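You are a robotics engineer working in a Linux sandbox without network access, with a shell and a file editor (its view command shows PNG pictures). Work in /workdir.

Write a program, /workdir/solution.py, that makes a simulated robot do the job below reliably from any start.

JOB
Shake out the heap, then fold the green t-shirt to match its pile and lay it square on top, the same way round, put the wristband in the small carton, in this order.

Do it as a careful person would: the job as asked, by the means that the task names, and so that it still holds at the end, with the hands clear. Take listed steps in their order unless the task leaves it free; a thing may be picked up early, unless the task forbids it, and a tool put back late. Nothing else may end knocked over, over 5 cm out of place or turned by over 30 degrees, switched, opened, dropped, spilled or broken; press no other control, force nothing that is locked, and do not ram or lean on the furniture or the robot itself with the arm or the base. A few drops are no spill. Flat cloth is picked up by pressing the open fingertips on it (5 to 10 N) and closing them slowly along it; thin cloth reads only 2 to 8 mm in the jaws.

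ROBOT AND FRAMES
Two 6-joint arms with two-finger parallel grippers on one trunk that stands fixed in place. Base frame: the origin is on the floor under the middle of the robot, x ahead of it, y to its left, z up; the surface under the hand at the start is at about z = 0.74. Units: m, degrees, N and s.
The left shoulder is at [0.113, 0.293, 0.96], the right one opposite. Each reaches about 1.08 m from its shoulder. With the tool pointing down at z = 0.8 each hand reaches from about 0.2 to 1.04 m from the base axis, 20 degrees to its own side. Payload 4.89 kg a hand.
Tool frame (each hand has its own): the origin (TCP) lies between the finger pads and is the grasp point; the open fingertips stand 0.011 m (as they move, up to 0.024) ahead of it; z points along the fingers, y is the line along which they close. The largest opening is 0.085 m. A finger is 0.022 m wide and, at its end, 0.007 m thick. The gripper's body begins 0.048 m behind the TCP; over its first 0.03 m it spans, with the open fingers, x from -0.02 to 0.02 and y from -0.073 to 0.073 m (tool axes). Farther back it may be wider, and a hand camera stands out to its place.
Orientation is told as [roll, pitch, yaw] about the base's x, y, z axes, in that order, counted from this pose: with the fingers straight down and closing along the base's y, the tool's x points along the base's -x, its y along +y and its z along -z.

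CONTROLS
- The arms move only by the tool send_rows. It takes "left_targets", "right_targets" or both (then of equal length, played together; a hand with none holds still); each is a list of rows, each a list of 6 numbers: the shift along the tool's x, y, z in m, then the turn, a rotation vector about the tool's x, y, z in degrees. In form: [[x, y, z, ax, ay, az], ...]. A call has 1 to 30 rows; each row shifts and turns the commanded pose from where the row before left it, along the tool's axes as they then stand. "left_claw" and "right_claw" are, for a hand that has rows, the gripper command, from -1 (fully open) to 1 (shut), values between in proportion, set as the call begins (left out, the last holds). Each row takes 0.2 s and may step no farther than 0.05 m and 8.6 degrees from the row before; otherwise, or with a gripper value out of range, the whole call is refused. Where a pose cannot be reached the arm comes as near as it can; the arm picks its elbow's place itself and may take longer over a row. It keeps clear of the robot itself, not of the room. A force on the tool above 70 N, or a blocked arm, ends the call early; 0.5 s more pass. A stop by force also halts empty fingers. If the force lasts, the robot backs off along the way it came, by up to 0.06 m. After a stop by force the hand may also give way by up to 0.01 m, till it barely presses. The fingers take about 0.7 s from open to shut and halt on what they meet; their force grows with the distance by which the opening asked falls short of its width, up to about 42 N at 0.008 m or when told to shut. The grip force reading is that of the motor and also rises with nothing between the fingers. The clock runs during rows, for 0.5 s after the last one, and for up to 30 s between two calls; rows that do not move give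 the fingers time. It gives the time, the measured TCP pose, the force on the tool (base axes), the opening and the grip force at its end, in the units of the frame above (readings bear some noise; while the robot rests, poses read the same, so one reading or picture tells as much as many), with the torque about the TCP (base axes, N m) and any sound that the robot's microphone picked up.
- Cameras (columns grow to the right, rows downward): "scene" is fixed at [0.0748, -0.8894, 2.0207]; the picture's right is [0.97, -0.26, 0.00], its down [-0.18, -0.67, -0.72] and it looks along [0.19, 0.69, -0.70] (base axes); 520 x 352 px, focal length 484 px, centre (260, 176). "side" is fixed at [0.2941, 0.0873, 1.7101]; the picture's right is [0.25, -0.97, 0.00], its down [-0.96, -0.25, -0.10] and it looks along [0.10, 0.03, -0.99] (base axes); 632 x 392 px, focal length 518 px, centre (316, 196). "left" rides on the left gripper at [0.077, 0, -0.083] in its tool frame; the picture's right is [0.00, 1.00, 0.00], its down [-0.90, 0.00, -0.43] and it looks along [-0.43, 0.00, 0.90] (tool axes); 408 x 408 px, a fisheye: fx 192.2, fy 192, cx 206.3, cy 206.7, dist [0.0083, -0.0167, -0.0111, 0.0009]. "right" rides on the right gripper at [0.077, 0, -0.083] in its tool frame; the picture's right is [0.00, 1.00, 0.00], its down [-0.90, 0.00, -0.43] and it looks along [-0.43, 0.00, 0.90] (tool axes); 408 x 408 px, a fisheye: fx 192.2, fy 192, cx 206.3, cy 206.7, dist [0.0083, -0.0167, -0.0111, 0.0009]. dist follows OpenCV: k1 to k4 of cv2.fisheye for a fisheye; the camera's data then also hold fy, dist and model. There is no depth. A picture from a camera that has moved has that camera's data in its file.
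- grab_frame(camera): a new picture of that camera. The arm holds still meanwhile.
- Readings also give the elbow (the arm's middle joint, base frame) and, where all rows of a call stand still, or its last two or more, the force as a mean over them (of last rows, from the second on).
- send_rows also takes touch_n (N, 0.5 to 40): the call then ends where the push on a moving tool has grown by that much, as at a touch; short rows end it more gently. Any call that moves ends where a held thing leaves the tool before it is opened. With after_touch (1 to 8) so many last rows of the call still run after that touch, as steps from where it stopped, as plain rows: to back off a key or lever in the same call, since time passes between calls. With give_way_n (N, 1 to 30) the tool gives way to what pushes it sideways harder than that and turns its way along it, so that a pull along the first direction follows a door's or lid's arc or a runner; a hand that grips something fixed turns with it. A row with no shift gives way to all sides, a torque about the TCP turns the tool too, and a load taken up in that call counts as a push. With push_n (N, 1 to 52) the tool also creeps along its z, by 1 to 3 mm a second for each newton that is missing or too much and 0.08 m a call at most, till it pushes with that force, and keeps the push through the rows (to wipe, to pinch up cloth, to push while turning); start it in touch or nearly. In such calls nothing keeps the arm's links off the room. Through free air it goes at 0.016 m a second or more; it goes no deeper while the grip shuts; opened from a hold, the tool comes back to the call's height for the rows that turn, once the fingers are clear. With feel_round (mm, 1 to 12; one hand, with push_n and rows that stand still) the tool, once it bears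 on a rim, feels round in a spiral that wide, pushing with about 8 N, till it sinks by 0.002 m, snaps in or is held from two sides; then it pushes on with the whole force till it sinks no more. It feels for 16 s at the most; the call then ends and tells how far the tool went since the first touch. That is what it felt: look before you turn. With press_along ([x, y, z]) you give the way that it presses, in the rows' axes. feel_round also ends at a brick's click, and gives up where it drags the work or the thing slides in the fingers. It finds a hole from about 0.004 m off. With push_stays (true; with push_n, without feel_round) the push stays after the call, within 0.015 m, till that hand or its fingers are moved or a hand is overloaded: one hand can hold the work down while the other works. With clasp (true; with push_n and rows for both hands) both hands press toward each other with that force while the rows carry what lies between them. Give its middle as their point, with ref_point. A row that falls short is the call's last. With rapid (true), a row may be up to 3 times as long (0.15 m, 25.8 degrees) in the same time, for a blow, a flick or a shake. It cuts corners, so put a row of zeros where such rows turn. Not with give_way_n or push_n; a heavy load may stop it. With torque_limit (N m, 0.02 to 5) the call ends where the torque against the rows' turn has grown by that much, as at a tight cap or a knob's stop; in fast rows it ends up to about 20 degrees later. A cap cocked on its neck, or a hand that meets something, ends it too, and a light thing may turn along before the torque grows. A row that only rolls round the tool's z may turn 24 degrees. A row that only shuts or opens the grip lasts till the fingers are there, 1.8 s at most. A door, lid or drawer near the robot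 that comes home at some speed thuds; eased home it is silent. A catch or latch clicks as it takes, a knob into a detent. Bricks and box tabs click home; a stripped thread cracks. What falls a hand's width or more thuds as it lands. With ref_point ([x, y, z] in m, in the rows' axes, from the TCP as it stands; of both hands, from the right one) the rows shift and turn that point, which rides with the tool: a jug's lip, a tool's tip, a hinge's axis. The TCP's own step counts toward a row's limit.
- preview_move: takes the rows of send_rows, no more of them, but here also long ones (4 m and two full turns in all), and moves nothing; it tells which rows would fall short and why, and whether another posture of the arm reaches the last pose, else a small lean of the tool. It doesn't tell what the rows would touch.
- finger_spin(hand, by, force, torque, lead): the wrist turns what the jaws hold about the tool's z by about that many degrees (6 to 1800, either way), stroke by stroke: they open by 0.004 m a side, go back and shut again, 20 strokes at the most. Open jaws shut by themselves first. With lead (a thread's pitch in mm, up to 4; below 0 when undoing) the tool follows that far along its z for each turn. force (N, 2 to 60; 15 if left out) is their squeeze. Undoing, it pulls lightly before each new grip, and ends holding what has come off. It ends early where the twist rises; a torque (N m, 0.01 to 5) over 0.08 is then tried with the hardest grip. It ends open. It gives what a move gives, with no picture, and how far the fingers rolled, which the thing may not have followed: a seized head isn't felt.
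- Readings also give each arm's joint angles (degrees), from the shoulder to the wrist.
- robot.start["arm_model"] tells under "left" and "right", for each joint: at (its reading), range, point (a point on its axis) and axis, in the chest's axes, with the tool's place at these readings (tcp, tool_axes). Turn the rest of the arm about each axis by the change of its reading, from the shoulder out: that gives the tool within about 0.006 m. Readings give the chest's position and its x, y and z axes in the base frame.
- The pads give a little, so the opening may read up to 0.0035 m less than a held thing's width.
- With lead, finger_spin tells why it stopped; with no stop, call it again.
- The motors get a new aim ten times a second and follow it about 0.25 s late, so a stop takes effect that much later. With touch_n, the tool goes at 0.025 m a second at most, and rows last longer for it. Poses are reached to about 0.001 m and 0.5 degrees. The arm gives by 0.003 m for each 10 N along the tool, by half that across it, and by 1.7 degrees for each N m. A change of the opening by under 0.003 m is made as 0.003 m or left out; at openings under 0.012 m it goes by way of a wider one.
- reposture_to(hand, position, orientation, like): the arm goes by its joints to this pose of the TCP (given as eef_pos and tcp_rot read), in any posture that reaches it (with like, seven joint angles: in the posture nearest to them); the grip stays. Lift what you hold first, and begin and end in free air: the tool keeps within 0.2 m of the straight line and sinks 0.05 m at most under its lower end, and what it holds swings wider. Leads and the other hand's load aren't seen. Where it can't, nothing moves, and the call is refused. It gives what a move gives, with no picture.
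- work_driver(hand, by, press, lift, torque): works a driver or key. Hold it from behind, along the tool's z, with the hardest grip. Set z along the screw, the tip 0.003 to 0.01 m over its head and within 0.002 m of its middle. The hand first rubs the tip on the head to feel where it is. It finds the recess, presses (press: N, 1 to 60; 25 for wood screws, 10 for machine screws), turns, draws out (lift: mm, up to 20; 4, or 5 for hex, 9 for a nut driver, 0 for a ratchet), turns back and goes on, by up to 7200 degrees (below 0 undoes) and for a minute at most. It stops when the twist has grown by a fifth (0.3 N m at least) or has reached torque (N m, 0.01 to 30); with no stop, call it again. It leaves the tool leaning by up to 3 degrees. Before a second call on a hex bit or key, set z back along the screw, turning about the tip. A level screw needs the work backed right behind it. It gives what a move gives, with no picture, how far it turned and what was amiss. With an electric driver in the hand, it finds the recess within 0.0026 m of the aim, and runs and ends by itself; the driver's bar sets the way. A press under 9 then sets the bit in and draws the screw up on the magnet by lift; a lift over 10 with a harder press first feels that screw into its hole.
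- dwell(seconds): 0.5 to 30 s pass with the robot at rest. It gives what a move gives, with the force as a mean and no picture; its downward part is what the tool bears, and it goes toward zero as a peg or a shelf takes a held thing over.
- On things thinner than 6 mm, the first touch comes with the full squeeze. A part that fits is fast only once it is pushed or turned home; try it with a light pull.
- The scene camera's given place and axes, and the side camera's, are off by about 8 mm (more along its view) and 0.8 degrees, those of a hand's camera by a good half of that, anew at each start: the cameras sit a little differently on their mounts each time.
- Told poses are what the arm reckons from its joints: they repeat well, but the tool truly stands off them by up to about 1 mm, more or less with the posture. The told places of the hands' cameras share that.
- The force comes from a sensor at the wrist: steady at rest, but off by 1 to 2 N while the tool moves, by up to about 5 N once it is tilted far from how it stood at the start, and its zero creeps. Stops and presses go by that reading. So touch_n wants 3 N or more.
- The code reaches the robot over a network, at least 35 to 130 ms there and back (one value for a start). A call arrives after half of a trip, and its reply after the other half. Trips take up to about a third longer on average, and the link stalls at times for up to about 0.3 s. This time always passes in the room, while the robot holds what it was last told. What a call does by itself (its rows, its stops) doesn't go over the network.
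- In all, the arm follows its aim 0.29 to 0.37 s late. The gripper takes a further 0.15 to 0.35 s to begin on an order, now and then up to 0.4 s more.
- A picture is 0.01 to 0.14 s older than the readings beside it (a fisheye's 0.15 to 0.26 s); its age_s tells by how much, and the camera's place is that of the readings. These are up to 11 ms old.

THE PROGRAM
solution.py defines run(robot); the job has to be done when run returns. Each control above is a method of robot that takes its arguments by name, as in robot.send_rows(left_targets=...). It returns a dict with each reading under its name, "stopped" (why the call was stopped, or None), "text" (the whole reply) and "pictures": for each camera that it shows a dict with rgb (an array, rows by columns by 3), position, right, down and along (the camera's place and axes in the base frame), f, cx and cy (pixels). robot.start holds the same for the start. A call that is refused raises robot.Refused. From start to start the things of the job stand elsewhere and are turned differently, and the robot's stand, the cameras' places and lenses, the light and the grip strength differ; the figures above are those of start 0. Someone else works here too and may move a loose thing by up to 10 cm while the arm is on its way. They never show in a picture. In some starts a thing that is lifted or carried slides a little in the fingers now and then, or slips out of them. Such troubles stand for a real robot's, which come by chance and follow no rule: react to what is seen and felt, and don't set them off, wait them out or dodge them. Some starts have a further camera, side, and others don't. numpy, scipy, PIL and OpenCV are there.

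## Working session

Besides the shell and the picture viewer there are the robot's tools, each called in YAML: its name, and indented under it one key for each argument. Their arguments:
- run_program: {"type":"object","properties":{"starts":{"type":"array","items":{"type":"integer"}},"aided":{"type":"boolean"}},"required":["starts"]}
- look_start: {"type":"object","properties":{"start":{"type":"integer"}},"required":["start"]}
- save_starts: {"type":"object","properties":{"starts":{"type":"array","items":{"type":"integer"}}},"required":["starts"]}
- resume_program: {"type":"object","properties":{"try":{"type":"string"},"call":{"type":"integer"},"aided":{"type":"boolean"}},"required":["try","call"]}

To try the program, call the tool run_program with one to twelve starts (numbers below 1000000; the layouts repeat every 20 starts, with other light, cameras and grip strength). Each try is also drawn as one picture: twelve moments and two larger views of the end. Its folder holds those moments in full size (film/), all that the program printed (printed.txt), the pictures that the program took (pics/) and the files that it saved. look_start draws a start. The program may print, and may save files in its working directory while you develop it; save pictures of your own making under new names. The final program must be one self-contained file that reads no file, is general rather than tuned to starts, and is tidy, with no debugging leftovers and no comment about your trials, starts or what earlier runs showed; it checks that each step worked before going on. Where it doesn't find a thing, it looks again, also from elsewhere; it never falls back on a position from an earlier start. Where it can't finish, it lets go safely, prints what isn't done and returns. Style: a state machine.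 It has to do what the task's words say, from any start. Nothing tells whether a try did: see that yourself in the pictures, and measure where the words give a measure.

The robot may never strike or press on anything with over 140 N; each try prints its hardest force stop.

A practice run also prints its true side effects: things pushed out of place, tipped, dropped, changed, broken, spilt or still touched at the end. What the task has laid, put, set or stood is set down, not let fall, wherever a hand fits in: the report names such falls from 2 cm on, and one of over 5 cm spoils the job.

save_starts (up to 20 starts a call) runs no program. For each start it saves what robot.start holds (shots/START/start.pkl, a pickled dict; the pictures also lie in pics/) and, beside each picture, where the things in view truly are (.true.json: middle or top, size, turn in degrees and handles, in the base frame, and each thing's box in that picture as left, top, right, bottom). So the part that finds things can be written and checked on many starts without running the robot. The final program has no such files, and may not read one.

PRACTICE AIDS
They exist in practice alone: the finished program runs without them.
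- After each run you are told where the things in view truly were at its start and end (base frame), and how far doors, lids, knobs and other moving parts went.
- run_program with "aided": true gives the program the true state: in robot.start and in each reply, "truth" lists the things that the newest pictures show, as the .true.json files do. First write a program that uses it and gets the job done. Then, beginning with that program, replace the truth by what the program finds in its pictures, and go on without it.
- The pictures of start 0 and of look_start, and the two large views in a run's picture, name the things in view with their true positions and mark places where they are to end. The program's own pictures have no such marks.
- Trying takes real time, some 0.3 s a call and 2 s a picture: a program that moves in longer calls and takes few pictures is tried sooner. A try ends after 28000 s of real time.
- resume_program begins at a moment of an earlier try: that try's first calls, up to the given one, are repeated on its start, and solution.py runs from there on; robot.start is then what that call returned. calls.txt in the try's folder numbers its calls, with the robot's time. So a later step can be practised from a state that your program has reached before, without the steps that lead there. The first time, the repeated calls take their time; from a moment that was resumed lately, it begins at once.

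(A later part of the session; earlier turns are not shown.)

```bash
cd /workdir; ls; wc -l src/* solution.py; diff -r tmp/src_039 src
```

```text
dev
pics
runs
shots
solution.py
src
start0
tmp
tools
   115 src/10_base.py
     2 src/15_dev.py
   227 src/20_motion.py
   138 src/30_vision.py
   167 src/40_shirt.py
    64 src/50_things.py
    12 src/55_exp.py
   695 src/60_job.py
  1325 solution.py
  2745 total
diff -r tmp/src_039/10_base.py src/10_base.py
48c48
< PATIENCE = {"assess": 70, "shake": 28, "pull_apart": 28, "spread": 28, "tug": 28, "fold_side": 16}     # else 8
---
> PATIENCE = {"assess": 110, "shake": 45, "pull_apart": 45, "spread": 30, "tug": 30, "fold_side": 16}    # else 8
diff -r tmp/src_039/40_shirt.py src/40_shirt.py
121c121
<         """Whether the t-shirt points away and has its full width from the chest to the hem."""
---
>         """Whether the t-shirt points away, and has both sleeves out and its full width down to the hem."""
124c124,125
<         return abs(self.frame.angle) < 20 and np.abs(halves - HEM[0]).max() < 0.02 and halves.sum(1).min() > 0.315
---
>         return (abs(self.frame.angle) < 20 and min(self.sleeve(1), self.sleeve(-1)) > 0.55
>                 and np.abs(halves - HEM[0]).max() < 0.02 and halves.sum(1).min() > 0.315)
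131,134d131
< 
<     def is_smooth(self, shortfall):
<         """Whether the t-shirt has its length but for that much, and both sleeves out."""
<         return self.shortfall() < shortfall and min(self.sleeve(1), self.sleeve(-1)) > 0.55
diff -r tmp/src_039/50_things.py src/50_things.py
53c53
<     return GRID[(view.green < 0.85 * around) & grown(patch.mask, -0.012)].astype(float)
---
>     return GRID[(view.green < 0.85 * around) & grown(patch.mask, -0.008)].astype(float)
diff -r tmp/src_039/60_job.py src/60_job.py
352c352
<                 if self.layout.is_smooth(0.01 if self.tugged else 0.0):
---
>                 if self.layout.shortfall() < (0.006 if self.tugged else 0.0):
575c575
<         self.neat = ((farthest - edges).max() < 0.018 and (farthest - usual).max() < 0.014 and creases < 0.00025
---
>         self.neat = ((farthest - edges).max() < 0.018 and (farthest - usual).max() < 0.014 and creases < 0.00008
```

```bash
cd /workdir; cat src/60_job.py
```

```text
# ----------------------------------------------------------------------- job

class Job:
    """The state machine: each state does one step, checks it and returns the next state."""

    def __init__(self, robot):
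        self.room = Room()
        self.arms = Arms(robot, self.room)
        self.middle = 0.0                   # y of the middle of the free room on the table
        self.things = np.zeros((0, 2))      # outlines that the fingers keep away from
        self.held = np.zeros((0, 2))        # where the hands last held the cloth
        self.pile = self.pile_size = self.pile_top = self.print_size = None
        self.view = self.shirt = self.layout = self.carton = None
        self.grips, self.sides = {}, []     # the pinches and the folds that come next
        self.tries, self.spreads, self.tugged = Counter(), 0, False
        self.steps_done, self.neat = 0, False

    def run(self):
        state = self.survey
        state = self.resumed(state)  #DEV
        while state:
            self.tries[state.__name__] += 1
            self.checkpoint(state)  #DEV
            if state.__name__ in ("shake", "unstack") and self.arms.reading["time_s"] > TIME_CAP: break  #DEV
            if self.tries[state.__name__] > PATIENCE.get(state.__name__, 8):
                break
            try:
                state = state()
            except Setback as setback:
                print(f"{state.__name__}: {setback}")
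                say("SETBACK", setback)  #DEV
                self.let_go()
                state = self.survey if self.pile_top is None else self.assess if self.steps_done < 3 else self.take_band
        self.let_go()
        undone = [step for k, step in enumerate(STEPS) if k >= self.steps_done or (k == 2 and not self.neat)]
        print("Not done: " + "; ".join(undone) if undone else "Done.")

    # ------------------------------------------------------------ moves

    def look_pose(self, hand):
        y = self.middle + (0.05 if hand == "left" else -0.41)
        return np.array([self.room.front + 0.32, y, self.room.table + 0.41]), tool()

    def aside(self, hand="left"):
        """Where a hand waits while the other one works in the middle."""
        y = self.room.left - 0.2 if hand == "left" else self.middle - 0.55
        return np.array([self.room.near + 0.28, y, self.room.table + 0.36]), tool()

    def over(self, point, height, axes):
        """The left hand's station at a height over a point of the table."""
        return {"left": self.arms.eased("left", at(point, self.room.table + height), axes)}

    def withdraw(self, *hands):
        """Takes the hands up and to where their cameras overlook the table."""
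        arms, room = self.arms, self.room
        bounds = (([0.0, -1.0, room.table + 0.12], 2.0), ([0.4, -1.0, room.table + 0.2], [room.front + 0.42, 1.0, 2.0]))
        clear = [{h: arms.eased(h, np.clip(arms.position(h), low, high), arms.axes(h)) for h in hands}
                 for low, high in bounds]
        together, in_turn = [{h: self.look_pose(h) for h in hands}], [{h: self.look_pose(h)} for h in hands[::-1]]
        arms.move(*clear, *(together if arms.can(*clear, *together, margin=0.01) else in_turn), step=FAST)

    def set_down(self, hands):
        """Lowers what the hands hold: the t-shirt in the middle of the table, the wristband where it was taken."""
        arms, room = self.arms, self.room
        empty = [hand for hand in HANDS if hand not in hands]
        if empty:
            arms.set_jaws(empty, PINCH)
            arms.move(arms.shifted(empty, 0.06 * UP), {hand: self.aside(hand) for hand in empty}, step=FAST)
        centre = np.mean([arms.position(hand) for hand in hands], 0)
        grips = {hand: (arms.position(hand) - centre, arms.axes(hand)) for hand in hands}
        if self.steps_done < 3:
            way = [(room.front + 0.25, centre[1], 0.5), (room.front + 0.25, self.middle, 0.5),
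                   (room.front + 0.4, self.middle, 0.1), (room.front + 0.4, self.middle, 0.035)]
        else:
            way = [(*centre[:2], 0.13), (*self.held[0], 0.13), (*self.held[0], 0.03)]
        stations = [{hand: arms.eased(hand, [x, y, room.table + z] + offset, axes)
                     for hand, (offset, axes) in grips.items()} for x, y, z in way]
        arms.move(*stations[:-1])
        arms.move(stations[-1], touch_n=6.0)

    def let_go(self):
        """Sets down what the hands hold and takes them clear, as far as that can be done."""
        arms = self.arms
        for _ in range(2):
            with suppress(Setback):
                if any(arms.holds(hand) for hand in HANDS):
                    self.set_down([hand for hand in HANDS if arms.holds(hand)])
                break
        if arms.gripping:
            with suppress(Setback):
                widest = max(arms.opening(hand) for hand in arms.gripping)
                arms.set_jaws(list(arms.gripping), min(max(PINCH, widest + 0.012), MAX_OPENING))
        for hands in (HANDS, HANDS[:1], HANDS[1:], HANDS[:1]):
            if any(np.linalg.norm(arms.position(h) - self.look_pose(h)[0]) > 0.01 for h in hands):
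                with suppress(Setback):
                    self.withdraw(*hands)

    def pinch_poses(self, grips, yaws, inset=0.005, height=0.0, lean=0.0):
        """A grip is a point of the cloth's edge and the direction into the cloth; the jaws close along it."""
        poses = {}
        for hand, (point, inward) in grips.items():
            axes = tool(yaws[hand] + wrap(bearing(inward) - 90 - yaws[hand], 180), inward, lean)
            outward = self.arms.outward(hand, point)
            sideways = outward - (outward @ inward) * inward
            tips = at(point + inset * inward, self.room.table + height)
            poses[hand] = self.arms.eased(hand, tips - TIP * axes[:, 2], axes,
                                          sideways if np.linalg.norm(sideways) > 0.5 else outward, (0.0, 0.11))
        return poses

    def pinch(self, grips, yaws=AHEAD, opening=0.035, inset=0.005, height=0.0, lean=0.0, least=0.001):
        """Pinches edges of the cloth, and tries once more, further in, with a hand that has got too little."""
        arms = self.arms
        for attempt in range(2):
            poses = self.pinch_poses(grips, yaws, inset + 0.01 * attempt, height, lean)
            arms.move(*descent(poses, 0.04 if attempt else 0.11), jaws={hand: opening for hand in grips})
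            arms.set_jaws(grips, 0.0, gripping=True)
            grips = {hand: grip for hand, grip in grips.items() if arms.opening(hand) < least}
            if not grips:
                return
            arms.set_jaws(grips, 0.012)
            arms.move(arms.shifted(grips, 0.04 * UP))
        raise Setback("the cloth was missed")

    def check_grip(self, *hands):
        if not all(self.arms.holds(hand) for hand in hands):
            raise Setback("it slipped out of the fingers")

    def release(self, *hands):
        self.check_grip(*hands)
        self.arms.set_jaws(hands, PINCH)
        self.withdraw(*hands)

    def abreast(self, centre, z, span, yaws, lean=0.0, turned=0.0):
        """Both hands side by side on a level line."""
        half = heading(90 + turned) * span / 2
        return {hand: self.arms.eased(hand, at(centre + SIDE[hand] * half, z),
                                      tool(yaws[hand] + turned, heading(turned), lean)) for hand in HANDS}

    def stretch(self, centre, z, span, yaws, longest):
        """Parts the hands till the cloth between them is taut, and gives their distance."""
        arms = self.arms
        while span < longest:
            span += 0.015
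            arms.move(self.abreast(centre, z, span, yaws))
            self.check_grip(*HANDS)
            if (arms.force("right") - arms.force("left"))[1] > 2 * TAUT:
                break
        return span

    def arc(self, starts, targets, way, lean):
        """The stations that carry pinched edges over the cloth to their targets, which lie toward way."""
        stations = []
        for share, rise, tilt in ARC:
            stations.append({})
            for hand, (start, axes) in starts.items():
                start = start + TIP * axes[:, 2]
                path = targets[hand] - start
                skew = wrap(bearing(axes[:, 1]) - bearing(way), 180)
                axes = leant(turn(UP, -2 * skew * share) @ axes, -way, tilt * lean)
                tip = start + share * path + (0.008 * (1 - share) + rise * np.linalg.norm(path) / 2) * UP
                stations[-1][hand] = self.arms.eased(hand, tip - TIP * axes[:, 2], axes)
        return stations

    def turn_over(self, targets, way, lean):
        """Lays the pinched edges down at their targets and slips off them."""
        arms = self.arms
        upright = {hand: tool(bearing(arms.axes(hand)[:, 1]) - 90) for hand in HANDS}
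        arms.move(*self.arc(arms.pose, targets, way, lean), step=0.035)
        self.check_grip(*HANDS)
        arms.set_jaws(HANDS, 0.02)
        arms.move(*(arms.shifted(HANDS, by) for by in (at(0.03 * way, 0.025), at(0.035 * way, 0.05))), step=0.03)
        up = at(-0.04 * way, 0.05)
        arms.move({hand: arms.eased(hand, arms.position(hand) + up, upright[hand]) for hand in HANDS}, step=FAST)
        self.withdraw(*HANDS)

    def shake_and_draw(self):
        """Shakes what the right hand holds and draws it out along the table, to find its lowest end."""
        arms, room = self.arms, self.room
        self.spreads, self.tugged = 0, False
        top = np.array([0.55, 0.0, room.table + 0.55])
        back = min(0.0, room.far - SHELF_DEPTH - 0.1 - arms.position("right")[0])
        stations = [arms.shifted(["right"], [back, 0.0, 0.15]), {"right": (top, tool()), "step": FAST}, {"rows": 1}]
        for drop in (0.1, 0.0) * 2:
            stations += [{"right": (top - drop * UP, tool()), "step": 0.12}, {"rows": 1}]
        arms.move(*stations)
        self.check_grip("right")
        self.steps_done = 0
        end = np.array([room.near + 0.47, self.middle - 0.41, room.table + 0.05])
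        arms.move({"right": (end, tool()), "left": self.look_pose("left")})
        self.check_grip("right")
        shirt = self.find_shirt()
        point = shirt.outline[np.argmax(np.linalg.norm(shirt.outline - end[:2], axis=1))]
        self.grips = {"left": (point, unit(shirt.inward(point) + unit(end[:2] - point)))}
        say("line", np.linalg.norm(point - end[:2]).round(3))  #DEV
        if np.linalg.norm(point - end[:2]) > 0.41:
            return self.pull_apart
        self.held = end[None, :2]
        self.release("right")
        return self.assess

    # ------------------------------------------------------------ looks

    def look(self, hand="left", height=0.003):
        self.view = TopView(self.arms.picture(hand), self.room.table + height)
        return self.view

    def on_table(self):
        return (GRID[..., 0] > self.room.near + 0.006) & (GRID[..., 1] < self.room.left - 0.006)

    def find_table(self):
        view, room = self.look(), self.room
        room.near, room.left = table_edges(view)
        room.far = room.near + TABLE_DEPTH
        return view

    def find_pile(self):
        """Looks for the pile from above, and keeps a frame at its middle that heads toward the collar."""
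        view = self.look("right", (self.pile_top or self.room.table + 0.04) - self.room.table)
        for patch in sorted(patches(view.cloth(), 0.03), key=lambda patch: patch.centre[1]):
            frame, size = boxed(patch.outline)
            alike = max(size) < 0.29 if self.pile_top is None else np.abs(size - self.pile_size).max() < 0.012
            if alike and patch.area > 0.82 * np.prod(size) and patch.centre[1] < self.middle - 0.2:
                self.pile = frame = centred(patch, frame, np.linspace(-0.08, 0.08, 17)).frame
                if self.pile_top is None:
                    self.pile_size, self.print_size = size, len(print_of(view, patch))
                say("pile", frame.origin.round(3), round(frame.angle, 1), size.round(3), [(t["centre"], t["yaw"] + 90) for t in self.arms.truth or [] if t["name"].startswith("folded")])  #DEV
                return True
        return False

    def find_room(self, view):
        """Finds the middle of the free room between the pile and the other things in a view."""
        things = patches((band_mask(view) | carton_mask(view)) & self.on_table(), 0.001)
        if things:
            outlines = np.vstack([thing.outline[::4] for thing in things])
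            self.things = view.raised(outlines, self.room.table + THING_HEIGHT)
            self.middle = (self.things[:, 1].min() + corners(self.pile, self.pile_size)[:, 1].max()) / 2
        return bool(things)

    def find_shirt(self, hand="left", height=0.003):
        """The largest piece of cloth in a camera's view that is not the pile."""
        view = self.look(hand, height)
        rim = corners(self.pile, self.pile_size + 0.012)
        hull = cv2.convexHull(np.vstack([rim, view.lowered(rim, self.pile_top)]).astype(np.float32))[:, 0]
        found = patches(grown(grown(view.cloth() & ~filled(hull), -0.004), 0.004), 0.008)
        self.shirt = found[0] if found else None
        self.draw()  #DEV
        if not found:
            raise Setback("the t-shirt is not in view")
        return self.shirt

    def cloth_near(self, hand, point, height):
        """The piece of cloth in a camera's view that lies nearest to a point."""
        found = patches(self.look(hand, height).cloth(), 0.008)
        if not found:
            raise Setback("no cloth is in view")
        return min(found, key=lambda patch: np.linalg.norm(patch.centre - point))

    def find_thing(self, mask_of, least_area, name):
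        """The footprint of a thing in the left camera's view: what its foot and its top have in common."""
        view = self.look("left", THING_HEIGHT / 2)
        mask = mask_of(view) & self.on_table()
        if self.arms.holds("left"):
            mask &= ~view.behind(self.arms.position("left") - 0.01 * UP, 0.05)
        for patch in patches(grown(grown(mask, -0.002), 0.002), least_area):
            hull = cv2.convexHull(patch.outline.astype(np.float32))[:, 0]
            foot, top = (filled(view.raised(hull, self.room.table + height)) for height in (0.0, THING_HEIGHT))
            for footprint in patches(foot & top, least_area / 2):
                self.shirt = None; self.draw(footprint.outline[::3], name=name)  #DEV
                say(name, footprint.centre.round(3), boxed(footprint.outline)[1].round(3), round(boxed(footprint.outline)[0].angle), [t.get("centre") for t in self.arms.truth or [] if name in t["name"]])  #DEV
                return footprint
        raise Setback(f"the {name} is not in view")

    def height_at(self, hand, point, expected):
        """Feels for the height of what lies under a point."""
        arms = self.arms
        arms.move({hand: (at(point, expected + TIP + 0.03), tool())}, step=FAST, jaws={hand: 0.0})
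< truncated lines 277-462 >
...yout.end(side * 0.14) - 0.045
        ends = np.array([layout.cuff(side), frame.world([side * layout.edge(side, along), along])])
        ends[0] += way * np.clip(0.046 - self.clearance(ends[:1])[0], 0.0, 0.05)
        self.draw(ends, name="g")  #DEV
        goals = crease.world(mirrored(crease.own(ends)) + mirrored(FOLD_ALLOWANCE, side))
        heights = self.room.table + np.array([0.02 if self.sides else 0.03, 0.012])
        for hands, lean in ((HANDS[::side], 45), (HANDS[::side], 35), (HANDS[::-side], 45), (HANDS[::side], 25)):
            grips = {hand: (end, way) for hand, end in zip(hands, ends)}
            targets = {hand: at(goal, height) for hand, goal, height in zip(hands, goals, heights)}
            poses = self.pinch_poses(grips, AHEAD)
            if self.arms.can(*descent(poses, 0.11), *self.arc(poses, targets, way, lean), margin=0.03):
                break
        say("hands", hands, lean)  #DEV
        self.pinch(grips)
        self.turn_over(targets, way, lean)
        shirt, (across, along) = self.find_shirt(), layout.outline.T
        stays = (side * across < 0) | ((side * across < half - 0.05) & (along > 0.3))
        self.layout = layout = Layout(shirt, snapped(shirt, frame, layout.outline[stays][::3]))
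        alongs = np.arange(0.06, 0.45, 0.02)
        errors = [layout.edge(side, along) for along in alongs] - (half - np.tan(np.radians(TAPER)) * (alongs - 0.06))
        say("moved", (layout.frame.origin - frame.origin).round(3), round(layout.frame.angle - frame.angle, 1), "crease", round(half, 3), (1000 * errors).round().astype(int).tolist())  #DEV
        if STOP_AFTER == "sides" and not self.sides: return None  #DEV
        if np.abs(errors).max() > 0.022:
            raise Setback("the side is not folded straight")
        return self.fold_side if self.sides else self.fold_hem

    def fold_hem(self):
        """Folds the hem up to the shoulders."""
        layout = folded_layout(self.find_shirt())
        frame = layout.frame
        say("strip", frame.origin.round(3), round(frame.angle, 1), layout.size.round(3), round(layout.patch.area / np.prod(layout.size), 3))  #DEV
        ends = np.array([[across, layout.end(across)] for across in (HEM_SPAN / 2, -HEM_SPAN / 2)])
        goals = ends * [1, -1] + [0.0, ends[:, 1].mean() + layout.outline[:, 1].min() + HEM_SHORT]
        self.pinch({hand: (end, -frame.along) for hand, end in zip(HANDS, frame.world(ends))},
                   INWARD, opening=PINCH, inset=0.01, height=0.001)
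        self.turn_over({hand: at(goal, self.room.table + 0.022) for hand, goal in zip(HANDS, frame.world(goals))},
                       -frame.along, 25)
        return self.stack

    def stack(self):
        """Takes the folded t-shirt by its fold and draws it onto the pile, so that its front comes up."""
        arms, room = self.arms, self.room
        if not self.find_pile():
            raise Setback("the pile is not in view")
        above = at([room.front + 0.25, self.middle], room.table + 0.36)
        arms.move({"left": self.aside(), "right": (above, tool())}, step=FAST)
        layout = folded_layout(self.find_shirt("right", 0.016))
        frame, length = layout.frame, layout.size[1]
        self.draw(corners(frame, layout.size), name="p")  #DEV
        say("package", frame.origin.round(3), round(frame.angle, 1), layout.size.round(3), round(layout.patch.area / np.prod(layout.size), 3))  #DEV
        usual, farthest = layout.reaches()  #DEV
        say("sticks", (farthest - usual).round(3))  #DEV
        excess = layout.size - ROUNDING * self.pile_size - [WIDER / 2, 0.0]
        if np.abs(excess).max() > 0.026 or layout.patch.area < 0.83 * np.prod(layout.size):
            raise Setback("the t-shirt is not folded square")
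        self.steps_done = 2
        across = {hand: SIDE[hand] * FOLD_SPAN / 2 for hand in HANDS}
        self.pinch({hand: (frame.world([across[hand], layout.end(across[hand])]), -frame.along) for hand in HANDS},
                   INWARD, **FOLD_PINCH)

        def holding(place, along, z, splays=(20, 20), lean=0.0):
            """The middles of the pads at a place, the fingers splayed toward each other and leant toward the robot."""
            poses, slant = {}, np.sin(np.radians(lean))
            for hand, splay in zip(HANDS, splays):
                inward = -SIDE[hand] * place.across
                axes = leant(tool(place.angle + INWARD[hand], -place.along, lean), inward, splay)
                pads = at(place.world([across[hand], along + 0.04 * slant]), z + 0.02 * slant)
                poses[hand] = arms.eased(hand, pads - TIP / 2 * axes[:, 2], axes, inward)
            return poses

        pile = Frame(self.pile.world([SETTLING[0], 0.0]), self.pile.angle + SETTLING[1])
        top, end = self.pile_top, FOLD_HELD - length / 2
        hanging, low = top + length + 0.02, (25, 0)
        arms.move(holding(frame, length / 2 - 0.03, room.table + 0.07, (0, 0)),
                  holding(frame, 0.02, hanging - 0.08, (10, 10)), holding(frame, 0.04, hanging),
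                  holding(pile, length / 2 + 0.03, hanging), {"rows": 9})
        self.check_grip(*HANDS)
        for lean in range(5, 46, 5):
            laying = [holding(pile, length / 2 + 0.01, hanging - 0.045),
                      holding(pile, 0.0, top + 0.01 + length / 2, (20, 10), lean / 2),
                      holding(pile, end + 0.03, top + 0.06, low, lean),
                      holding(pile, end, top + 0.03, low, lean)]
            back = np.sin(np.radians(lean - 10))
            leaving = [holding(pile, end + 0.035 * back, top + 0.06, low, lean),
                       holding(pile, end + 0.02 + 0.08 * back, top + 0.1, low, lean),
                       holding(pile, 0.05, top + 0.16, low)]
            if arms.can(*laying, *leaving, margin=0.024):
                break
        say("lean", lean)  #DEV
        arms.move(*laying, step=0.03)
        self.check_grip(*HANDS)
        arms.set_jaws(HANDS, 0.028)
        arms.move(*leaving, step=0.025)
        self.withdraw(*HANDS)
        return self.inspect

    def inspect(self):
        """Checks from above that the t-shirt lies smooth and square on the pile, front up."""
        stack = self.cloth_near("right", self.pile.origin, self.pile_top - self.room.table + 0.02)
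        view = self.view

        def placed(points):
            """Where points of the view lie on the t-shirt, which is thickest at its fold."""
            return view.raised(points, view.z - 0.125 * self.pile.own(points)[:, 1:])

        usual, farthest = Layout(patches(filled(placed(stack.outline)), 0)[0], self.pile).reaches()
        printed = self.pile.own(placed(print_of(view, stack)))
        creases = np.sum(self.pile.own(creases_of(view, stack))[:, 1] < 0.055) * CELL ** 2
        edges = np.tile(ROUNDING * self.pile_size / 2, 2)
        self.shirt = stack; self.draw(corners(self.pile, self.pile_size), creases_of(view, stack).reshape(-1, 2), name="i")  #DEV
        say("beyond l f r n", (farthest - edges).round(3), "sticks", (farthest - usual).round(3), "print", len(printed), self.print_size, printed.mean(0).round(3) if len(printed) else "", "creases", round(creases / CELL ** 2))  #DEV
        self.judge()  #DEV
        if STOP_AFTER == "inspect": return None  #DEV
        self.neat = ((farthest - edges).max() < 0.018 and (farthest - usual).max() < 0.014 and creases < 0.00008
                     and len(printed) > 0.8 * self.print_size and np.abs(printed.mean(0) - PRINT).max() < 0.022)
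        if not self.neat and self.tries["inspect"] < 4:
            print("inspect: the t-shirt does not lie neatly on the pile and is done again")
            return self.unstack
        self.steps_done = 3
        return self.take_band

    def overlook(self):
        """Looks for the carton and the wristband, from a different place at each try."""
        x, y, z = ([0.28, 0.33, 0.36], [0.36, 0.25, 0.41], [0.24, 0.13, 0.41])[(self.tries["take_band"] - 1) % 3]
        self.arms.move(self.over([self.room.near + x, self.middle + y], z, tool()), step=FAST)
        return self.find_thing(carton_mask, 0.004, "carton"), self.find_thing(band_mask, 0.0008, "wristband")

    def band_grip(self, place):
        """The yaw and opening that keep both fingers on the wristband's side of the carton's wall, and their room."""
        side = np.sign(self.carton.distance(place[None])[0])
        opening = MAX_OPENING if side > 0 else 0.07
        tips = np.array([[1, 1], [1, -1], [-1, 1], [-1, -1]]) * [opening / 2 + 0.008, 0.011]
        rooms = {yaw: min(0.03, *side * self.carton.distance(Frame(place, yaw).world(tips)))
                 for yaw in range(-90, 91, 5)}
        yaw = max(rooms, key=lambda yaw: rooms[yaw] - 5e-5 * abs(yaw))
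        return yaw, opening, rooms[yaw]

    def take_band(self):
        """Takes the wristband from above, with the fingers on the sides that are clear of the carton."""
        arms = self.arms
        self.carton, band = self.overlook()
        place = band.centre
        for _ in range(4):
            arms.move(self.over(place + [CAMERA_OUT, 0.0], 0.14, tool()), step=FAST, jaws={"left": MAX_OPENING})
            aimed, place = place, self.find_thing(band_mask, 0.0008, "wristband").centre
            if np.linalg.norm(place - aimed) < 0.02:
                break
        yaw, opening, room = self.band_grip(place)
        say("grip", yaw, opening, round(room, 3))  #DEV
        if room < 0.007:
            if not self.in_carton(place):
                raise Setback("there is no room for the fingers")
            print("The wristband has slipped into the carton, too near its wall to be taken up again.")
            self.steps_done = 4
            return None
        self.held = place[None]
        _, axes = arms.eased("left", at(place, self.room.table + 0.03), tool(yaw), headroom=(0.0, 0.1))
        arms.move(dict(self.over(place, 0.12, axes), step=FAST), self.over(place, 0.08, axes), jaws={"left": opening})
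        if arms.move(self.over(place, 0.03, axes), step=0.005, touch_n=5.0):
            raise Setback("a finger came down on something")
        arms.set_jaws(["left"], 0.0, gripping=True)
        if not arms.holds("left"):
            raise Setback("the wristband was missed")
        return self.put_band

    def in_carton(self, point):
        return self.carton.distance(point[None])[0] < -0.015

    def put_band(self):
        """Sets the wristband down in the middle of the carton."""
        arms, table = self.arms, self.room.table
        frame, size = boxed(self.carton.outline)
        held, yaw = arms.axes("left"), bearing(arms.axes("left")[:, 1]) - 90
        arms.move(self.over(arms.position("left"), 0.125, held), step=0.03)
        for _ in range(4):
            arms.move(self.over(frame.origin + [0.1, 0.0], 0.18, tool()), step=0.035)
            self.check_grip("left")
            aimed, (frame, seen) = frame.origin, boxed(self.find_thing(carton_mask, 0.003, "carton").outline)
            if max(seen) > max(size) + 0.03:
                raise Setback("the carton does not stand on the table")
            if np.linalg.norm(frame.origin - aimed) < 0.015:
                break
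        axes = turn(UP, wrap(frame.angle + (0 if seen[0] > seen[1] else 90), 180) - yaw) @ held
        arms.move(self.over(frame.origin, 0.12, axes), step=0.035)
        arms.move(self.over(frame.origin, 0.024, axes), step=0.005, touch_n=4.0)
        if arms.position("left")[2] > table + 0.063:
            return self.put_band
        arms.set_jaws(["left"], min(arms.opening("left") + 0.012, MAX_OPENING))
        arms.move(self.over(frame.origin, 0.17, axes))
        self.carton, band = self.overlook()
        if not self.in_carton(band.centre):
            return self.take_band
        self.steps_done = 4
        return None

    def resumed(self, state):  #DEV
        import glob  #DEV
        start = self.arms.reading  #DEV
        self.number = int(np.argmin(np.linalg.norm(np.array(LAYOUTS) - start["left_eef_pos"], axis=1)))  #DEV
        chosen = variant(self.number, start["time_s"] > 0.5); globals().update(chosen); say("variant", chosen)  #DEV
        if start["time_s"] > 0.5:  #DEV
            for name in sorted(glob.glob("/workdir/runs/%s*pkl" % (RESUME_FROM or "*/ck_")))[::-1]:  #DEV
                key = pickle.load(open(name, "rb"))  #DEV
                if RESUME_FROM in name and (RESUME_STATE or abs(key[0] - start["time_s"]) < 1.5 and np.allclose(key[1], start["left_eef_pos"] + start["right_eef_pos"], atol=0.002)):  #DEV
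                    say("resumed from", name)  #DEV
                    vars(self.room).update(key[3]); vars(self).update({k: Frame(*v[1:]) if isinstance(v, tuple) and isinstance(v[0], str) else v for k, v in key[4].items()})  #DEV
                    self.tries = Counter(); self.arms.truth = None  #DEV
                    return getattr(self, RESUME_STATE or {"fold_side": "assess", "spread": "assess", "shake": "assess"}.get(key[2], key[2]))  #DEV
            raise RuntimeError("no checkpoint")  #DEV
        return state  #DEV

    def checkpoint(self, state):  #DEV
        r = self.arms.reading  #DEV
        say("==", state.__name__, "t", r["time_s"], "calls", self.arms.calls)  #DEV
        keep = {k: ("F", v.origin, v.angle) if isinstance(v, Frame) else v for k, v in vars(self).items() if k not in ("room", "arms", "view", "shirt", "shoulders", "tries", "layout", "carton")}  #DEV
        pickle.dump((r["time_s"], list(r["left_eef_pos"]) + list(r["right_eef_pos"]), state.__name__, vars(self.room), keep), open("ck_%03d.pkl" % self.arms.calls, "wb"))  #DEV

    def judge(self):  #DEV
        T = {t["name"]: t for t in (self.arms.truth or [])[::-1]}  #DEV
        if "green t-shirt" in T and "folded green t-shirt" in T:  #DEV
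            p, t = T["folded green t-shirt"], T["green t-shirt"]; f = Frame(p["centre"], p["yaw"] + 90); mm = lambda x: (1000 * f.own(x)).round().astype(int).tolist()  #DEV
            say("TRUE pile", p["centre"], p["yaw"] + 90, "centre", mm(t["centre"]), "corners", mm(t["corners"]), "neck", mm(t["neck"]), "z", t["centre"][2], t["top_z"], t["neck"][2], "own", mm(t["own_corners"]))  #DEV

    def draw(self, *marks, name=""):  #DEV
        im = np.clip(self.view.colour[:, :, ::-1] * 200, 0, 255).astype("u1").copy()  #DEV
        T = [t for t in self.arms.truth or [] if t["name"] == "green t-shirt"]  #DEV
        if T: say("   truth", {k: v for k, v in T[0].items() if k not in ("box", "name", "corners")})  #DEV
        for pts, col, rad in ([(self.shirt.outline[::3], (255, 0, 0), 0)] if self.shirt else []) + [(m, (0, 0, 255), 1) for m in marks] + [(np.array(t["own_corners"] + [t["neck"]])[:, :2], (0, 255, 255), 2) for t in T if "own_corners" in t]:  #DEV
            for p in np.atleast_2d(to_cell(pts)): cv2.circle(im, (int(round(p[0])), int(round(p[1]))), rad, col, -1)  #DEV
        cv2.imwrite("v%03d%s.png" % (self.arms.calls, name), im[70:490, 140:690])  #DEV


def run(robot):
    Job(robot).run()
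```

```bash
cd /workdir; sed -n 275,470p src/60_job.py
```

```text
        arms = self.arms
        arms.move({hand: (at(point, expected + TIP + 0.03), tool())}, step=FAST, jaws={hand: 0.0})
        if not arms.move({hand: (at(point, expected + TIP - 0.03), tool())}, step=0.003, touch_n=4.0):
            raise Setback("nothing was felt")
        return arms.position(hand)[2] - SHUT_TIP + GIVE * arms.force(hand)[2]

    def clearance(self, points):
        """How far points lie from the pile, the other things and the table's near edge."""
        from_pile = (np.abs(self.pile.own(points)) - self.pile_size / 2).max(1)
        from_things = np.linalg.norm(points[:, None] - self.things, axis=2).min(1)
        return np.minimum.reduce([from_pile, from_things, points[:, 0] - self.room.near + 0.02])

    # ------------------------------------------------------------ states

    def survey(self):
        """Finds the cameras' heights, the table, the pile and the free room between it and the other things."""
        arms, room = self.arms, self.room
        self.middle = (-0.04, 0.03, -0.1)[(self.tries["survey"] - 1) % 3]
        arms.move({h: self.look_pose(h) for h in HANDS}, step=FAST, jaws={h: MAX_OPENING for h in HANDS})
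        for hand in HANDS:
            camera = arms.picture(hand)
            position, axes = arms.measured(hand)
            error = mount_error(camera, position + OPEN_TIP * axes[:, 2], axes)
            say("mount", hand, round(1000 * error, 1))  #DEV
            if abs(error) < 0.03:
                arms.camera_error[hand][2] -= error
        view = self.find_table()
        if not (self.find_pile() and self.find_room(view)):
            return self.survey
        above = self.view
        arms.move(arms.shifted(["right"], [0.0, 0.17, 0.0]), step=FAST)
        top = height_between(above, self.look("right", 0.04), corners(self.pile, 0.8 * self.pile_size))
        room.table = self.height_at("right", [room.near + 0.48, self.middle - 0.15], room.table)
        self.pile_top = max(top, room.table + LEAST_PILE)
        self.withdraw(*HANDS)
        say("room", vars(room), "middle", self.middle, "left", self.things[:, 1].min(), "pile top", top)  #DEV
        return self.calibrate

    def calibrate(self):
        """Finds how far the cameras sit off their told places: what one sees from a spot shifts as its hand turns."""
        arms = self.arms
        marks = {"left": self.find_shirt().centre, "right": self.pile.origin}
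        seen = []
        for yaws in (AHEAD, INWARD):
            arms.move({hand: (at(marks[hand] + CAMERA_OUT * heading(yaw), self.room.table + 0.38), tool(yaw))
                       for hand, yaw in yaws.items()}, step=FAST)
            seen.append({hand: self.cloth_near(hand, marks[hand], 0.04).centre for hand in HANDS})
        for hand in HANDS:
            error = np.linalg.solve((tool() - tool(INWARD[hand]))[:2, :2], seen[0][hand] - seen[1][hand])
            say("camera", hand, (1000 * error).round(1))  #DEV
            if np.linalg.norm(error) < 0.02:
                arms.camera_error[hand][:2] += error
        self.withdraw(*HANDS)
        self.find_table()
        return self.assess

    def assess(self):
        """Looks how the t-shirt lies and chooses the next step toward having it flat and on its face."""
        self.find_pile()
        try:
            shirt = self.find_shirt()
            self.find_room(self.view)
        except Setback:
            if self.steps_done == 2:
                return self.inspect
            shirt = self.find_shirt("right")
        if self.clearance(shirt.outline).max() < 0.045:
            return self.unstack
        self.steps_done = 0
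        frame, costs, shoulders = find_shoulders(shirt)
        face_up = len(print_of(self.view, shirt)) * CELL ** 2 > 0.00008
        known = shirt.area > 0.07 and abs(frame.angle) < 62 and (costs @ SHOULDER_WEIGHTS < 2.6 or body_line(shirt))
        self.draw(frame.world(traced(NECKLINE + [SEAM])[0]), print_of(self.view, shirt)[::20].reshape(-1, 2), name="a")  #DEV
        say("assess area %.3f" % shirt.area, "costs", costs.round(2), round(costs @ SHOULDER_WEIGHTS, 2), frame.origin.round(3), round(frame.angle), "face_up", face_up)  #DEV
        if shirt.area > 0.14 and not face_up:
            self.layout = spread_layout(shirt, frame.origin)
            if self.layout.is_wide():
                if self.layout.shortfall() < (0.006 if self.tugged else 0.0):
                    self.sides, self.steps_done, self.spreads = [1, -1], 1, 2
                    return self.fold_side
                if not self.tugged:
                    return self.tug
        if known and not face_up and self.spreads < 2:
            seam = np.subtract(SEAM, COLLAR)
            self.grips = {hand: (shirt.nearest(shoulder.world(mirrored(seam, SIDE[hand]))), shoulder.along)
                          for hand, shoulder in zip(HANDS, shoulders)}
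            if self.clearance(np.array([point for point, _ in self.grips.values()])).min() > 0.025:
                return self.spread
        self.grips = {"right": self.loose_end(frame.world(mirrored([HEM, ARM], 1 if face_up else -1)) if known else [])}
        return self.shake

    def loose_end(self, wanted):
        """A far, sharp end of the cloth that the right hand can pinch: near a wanted point, else one not held last.

        Of two ends that are alike it takes the right one, from which the cloth hangs out along its diagonal."""
        shirt, outline = self.shirt, self.shirt.outline
        sharp = np.array([np.mean(shirt.distance(point + RING) > 0) for point in outline])
        fresh = np.linalg.norm(outline[:, None] - self.held, axis=2).min(1, initial=1.0) > 0.12
        merit = np.linalg.norm(outline - shirt.centre, axis=1) + 0.6 * sharp - 0.25 * outline[:, 1]
        merit += fresh + 8 * (self.clearance(outline) > 0.045)
        for point, reach, worth in zip(wanted, (0.11, 0.05), (4, 2)):
            merit += worth * (np.linalg.norm(outline - point, axis=1) < reach)
        for _ in range(6):
            point = outline[np.argmax(merit)]
            poses = self.pinch_poses({"right": (point, shirt.inward(point))}, AHEAD)
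            if self.arms.can({"left": self.aside()}, *descent(poses, 0.11), margin=0.015):
                break
            merit[np.linalg.norm(outline - point, axis=1) < 0.06] -= 20
        return point, shirt.inward(point)

    def shake(self):
        """Takes the heap by one end and shakes it out.

        Whether the cloth will come to lie on its face depends on which of its sides the right hand takes."""
        self.arms.move({"left": self.aside()}, step=FAST)
        self.held = np.vstack([self.held, self.grips["right"][0]])
        self.pinch(self.grips, opening=PINCH, inset=0.01)
        return self.shake_and_draw()

    def unstack(self):
        """Takes a t-shirt that does not lie well on the pile off again, to begin anew."""
        self.arms.move({"left": self.aside()}, step=FAST)
        self.pinch({"right": (self.pile.world([0.02, 0.0]), self.pile.along)}, {"right": -60.0}, opening=PINCH,
                   height=self.pile_top - self.room.table + 0.008)
        return self.shake_and_draw()

    def pull_apart(self):
        """Takes the end that hung lowest in the other hand, and lays the cloth down taut."""
        arms, room = self.arms, self.room
        self.pinch(self.grips)
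        span = np.linalg.norm(arms.position("left") - arms.position("right")) + 0.01
        y, high = self.middle - 0.03, room.table + 0.42
        centre = np.array([room.front + 0.20, y])
        arms.move(arms.shifted(HANDS, 0.15 * UP), self.abreast(centre, high, span, AHEAD))
        span = self.stretch(centre, high, span, AHEAD, 0.58)
        arms.move(self.abreast([room.front + 0.11, y], high - 0.04, span, AHEAD), {"rows": 1},
                  self.abreast([room.front + 0.44, y], room.table + 0.07, span, AHEAD),
                  self.abreast([room.front + 0.50, y], room.table + 0.035, span, AHEAD))
        self.held = np.array([arms.position(hand)[:2] for hand in HANDS])
        self.release(*HANDS)
        return self.assess

    def spread(self):
        """Takes the t-shirt by its shoulders, shakes it and lays it out on its face, the collar near."""
        arms, room = self.arms, self.room
        self.spreads, self.tugged = self.spreads + 1, False
        line = self.grips["left"][0] - self.grips["right"][0]
        turned = wrap(bearing(line) - 90)
        self.pinch(self.grips, {hand: INWARD[hand] + turned for hand in HANDS}, inset=0.0)
        self.held = np.zeros((0, 2))
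        centre, high, span = np.array([room.near + 0.33, self.middle]), room.table + 0.5, np.linalg.norm(line) - 0.01
        arms.move(arms.shifted(HANDS, 0.12 * UP), self.abreast(centre, high - 0.2, span, INWARD, turned=turned / 2),
                  self.abreast(centre, high, span, INWARD))
        span = self.stretch(centre, high, span, INWARD, span + 0.08)
        say("span", round(span, 3), round(np.linalg.norm(line), 3))  #DEV
        stations = []
        for swing in (0.05, -0.05, 0.05, 0.0):
            swung = self.abreast(centre + [swing, 0], high - abs(swing), span, INWARD)
            stations += [dict(swung, step=0.13), {"rows": 1}]
        arms.move(*stations, {"rows": 3})
        self.check_grip(*HANDS)
        for short in (0.0, 0.01, 0.02, 0.04):
            laying = [self.abreast([x, self.middle], room.table + z, span, INWARD, lean) for x, z, lean in (
                (room.near + 0.44 - short, 0.48, 45), (room.front + 0.60 - short, 0.46, 56),
                (room.front + 0.16, 0.07, 10), (room.front + 0.10, 0.033, 0))]
            if arms.can(*laying):
                break
        say("short", short)  #DEV
        arms.move(*laying)
        self.release(*HANDS)
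        return self.assess

    def tug(self):
        """Draws the t-shirt away by its hem, which pulls out ridges and a collar that is turned under."""
        arms, layout = self.arms, self.layout
        frame, self.tugged = layout.frame, True
        ends = frame.world([[across, layout.end(across)] for across in (0.1, -0.1)])
        self.pinch({hand: (end, -frame.along) for hand, end in zip(HANDS, ends)}, INWARD, height=0.001)
        arms.move(*(arms.shifted(HANDS, at(way * frame.along, 0.008)) for way in (0.01, TUG)), step=0.015)
        self.release(*HANDS)
        return self.assess

    def fold_side(self):
        """Folds one side in, by its sleeve and near its corner of the hem."""
        layout, side = self.layout, self.sides.pop(0)
        frame, half = layout.frame, self.pile_size[0] / 2 + WIDER
        crease = Frame(frame.world([side * half, 0.06]), frame.angle - side * TAPER)
        way, along = -side * frame.across, layout.end(side * 0.14) - 0.045
        ends = np.array([layout.cuff(side), frame.world([side * layout.edge(side, along), along])])
        ends[0] += way * np.clip(0.046 - self.clearance(ends[:1])[0], 0.0, 0.05)
        self.draw(ends, name="g")  #DEV
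        goals = crease.world(mirrored(crease.own(ends)) + mirrored(FOLD_ALLOWANCE, side))
        heights = self.room.table + np.array([0.02 if self.sides else 0.03, 0.012])
        for hands, lean in ((HANDS[::side], 45), (HANDS[::side], 35), (HANDS[::-side], 45), (HANDS[::side], 25)):
            grips = {hand: (end, way) for hand, end in zip(hands, ends)}
            targets = {hand: at(goal, height) for hand, goal, height in zip(hands, goals, heights)}
```

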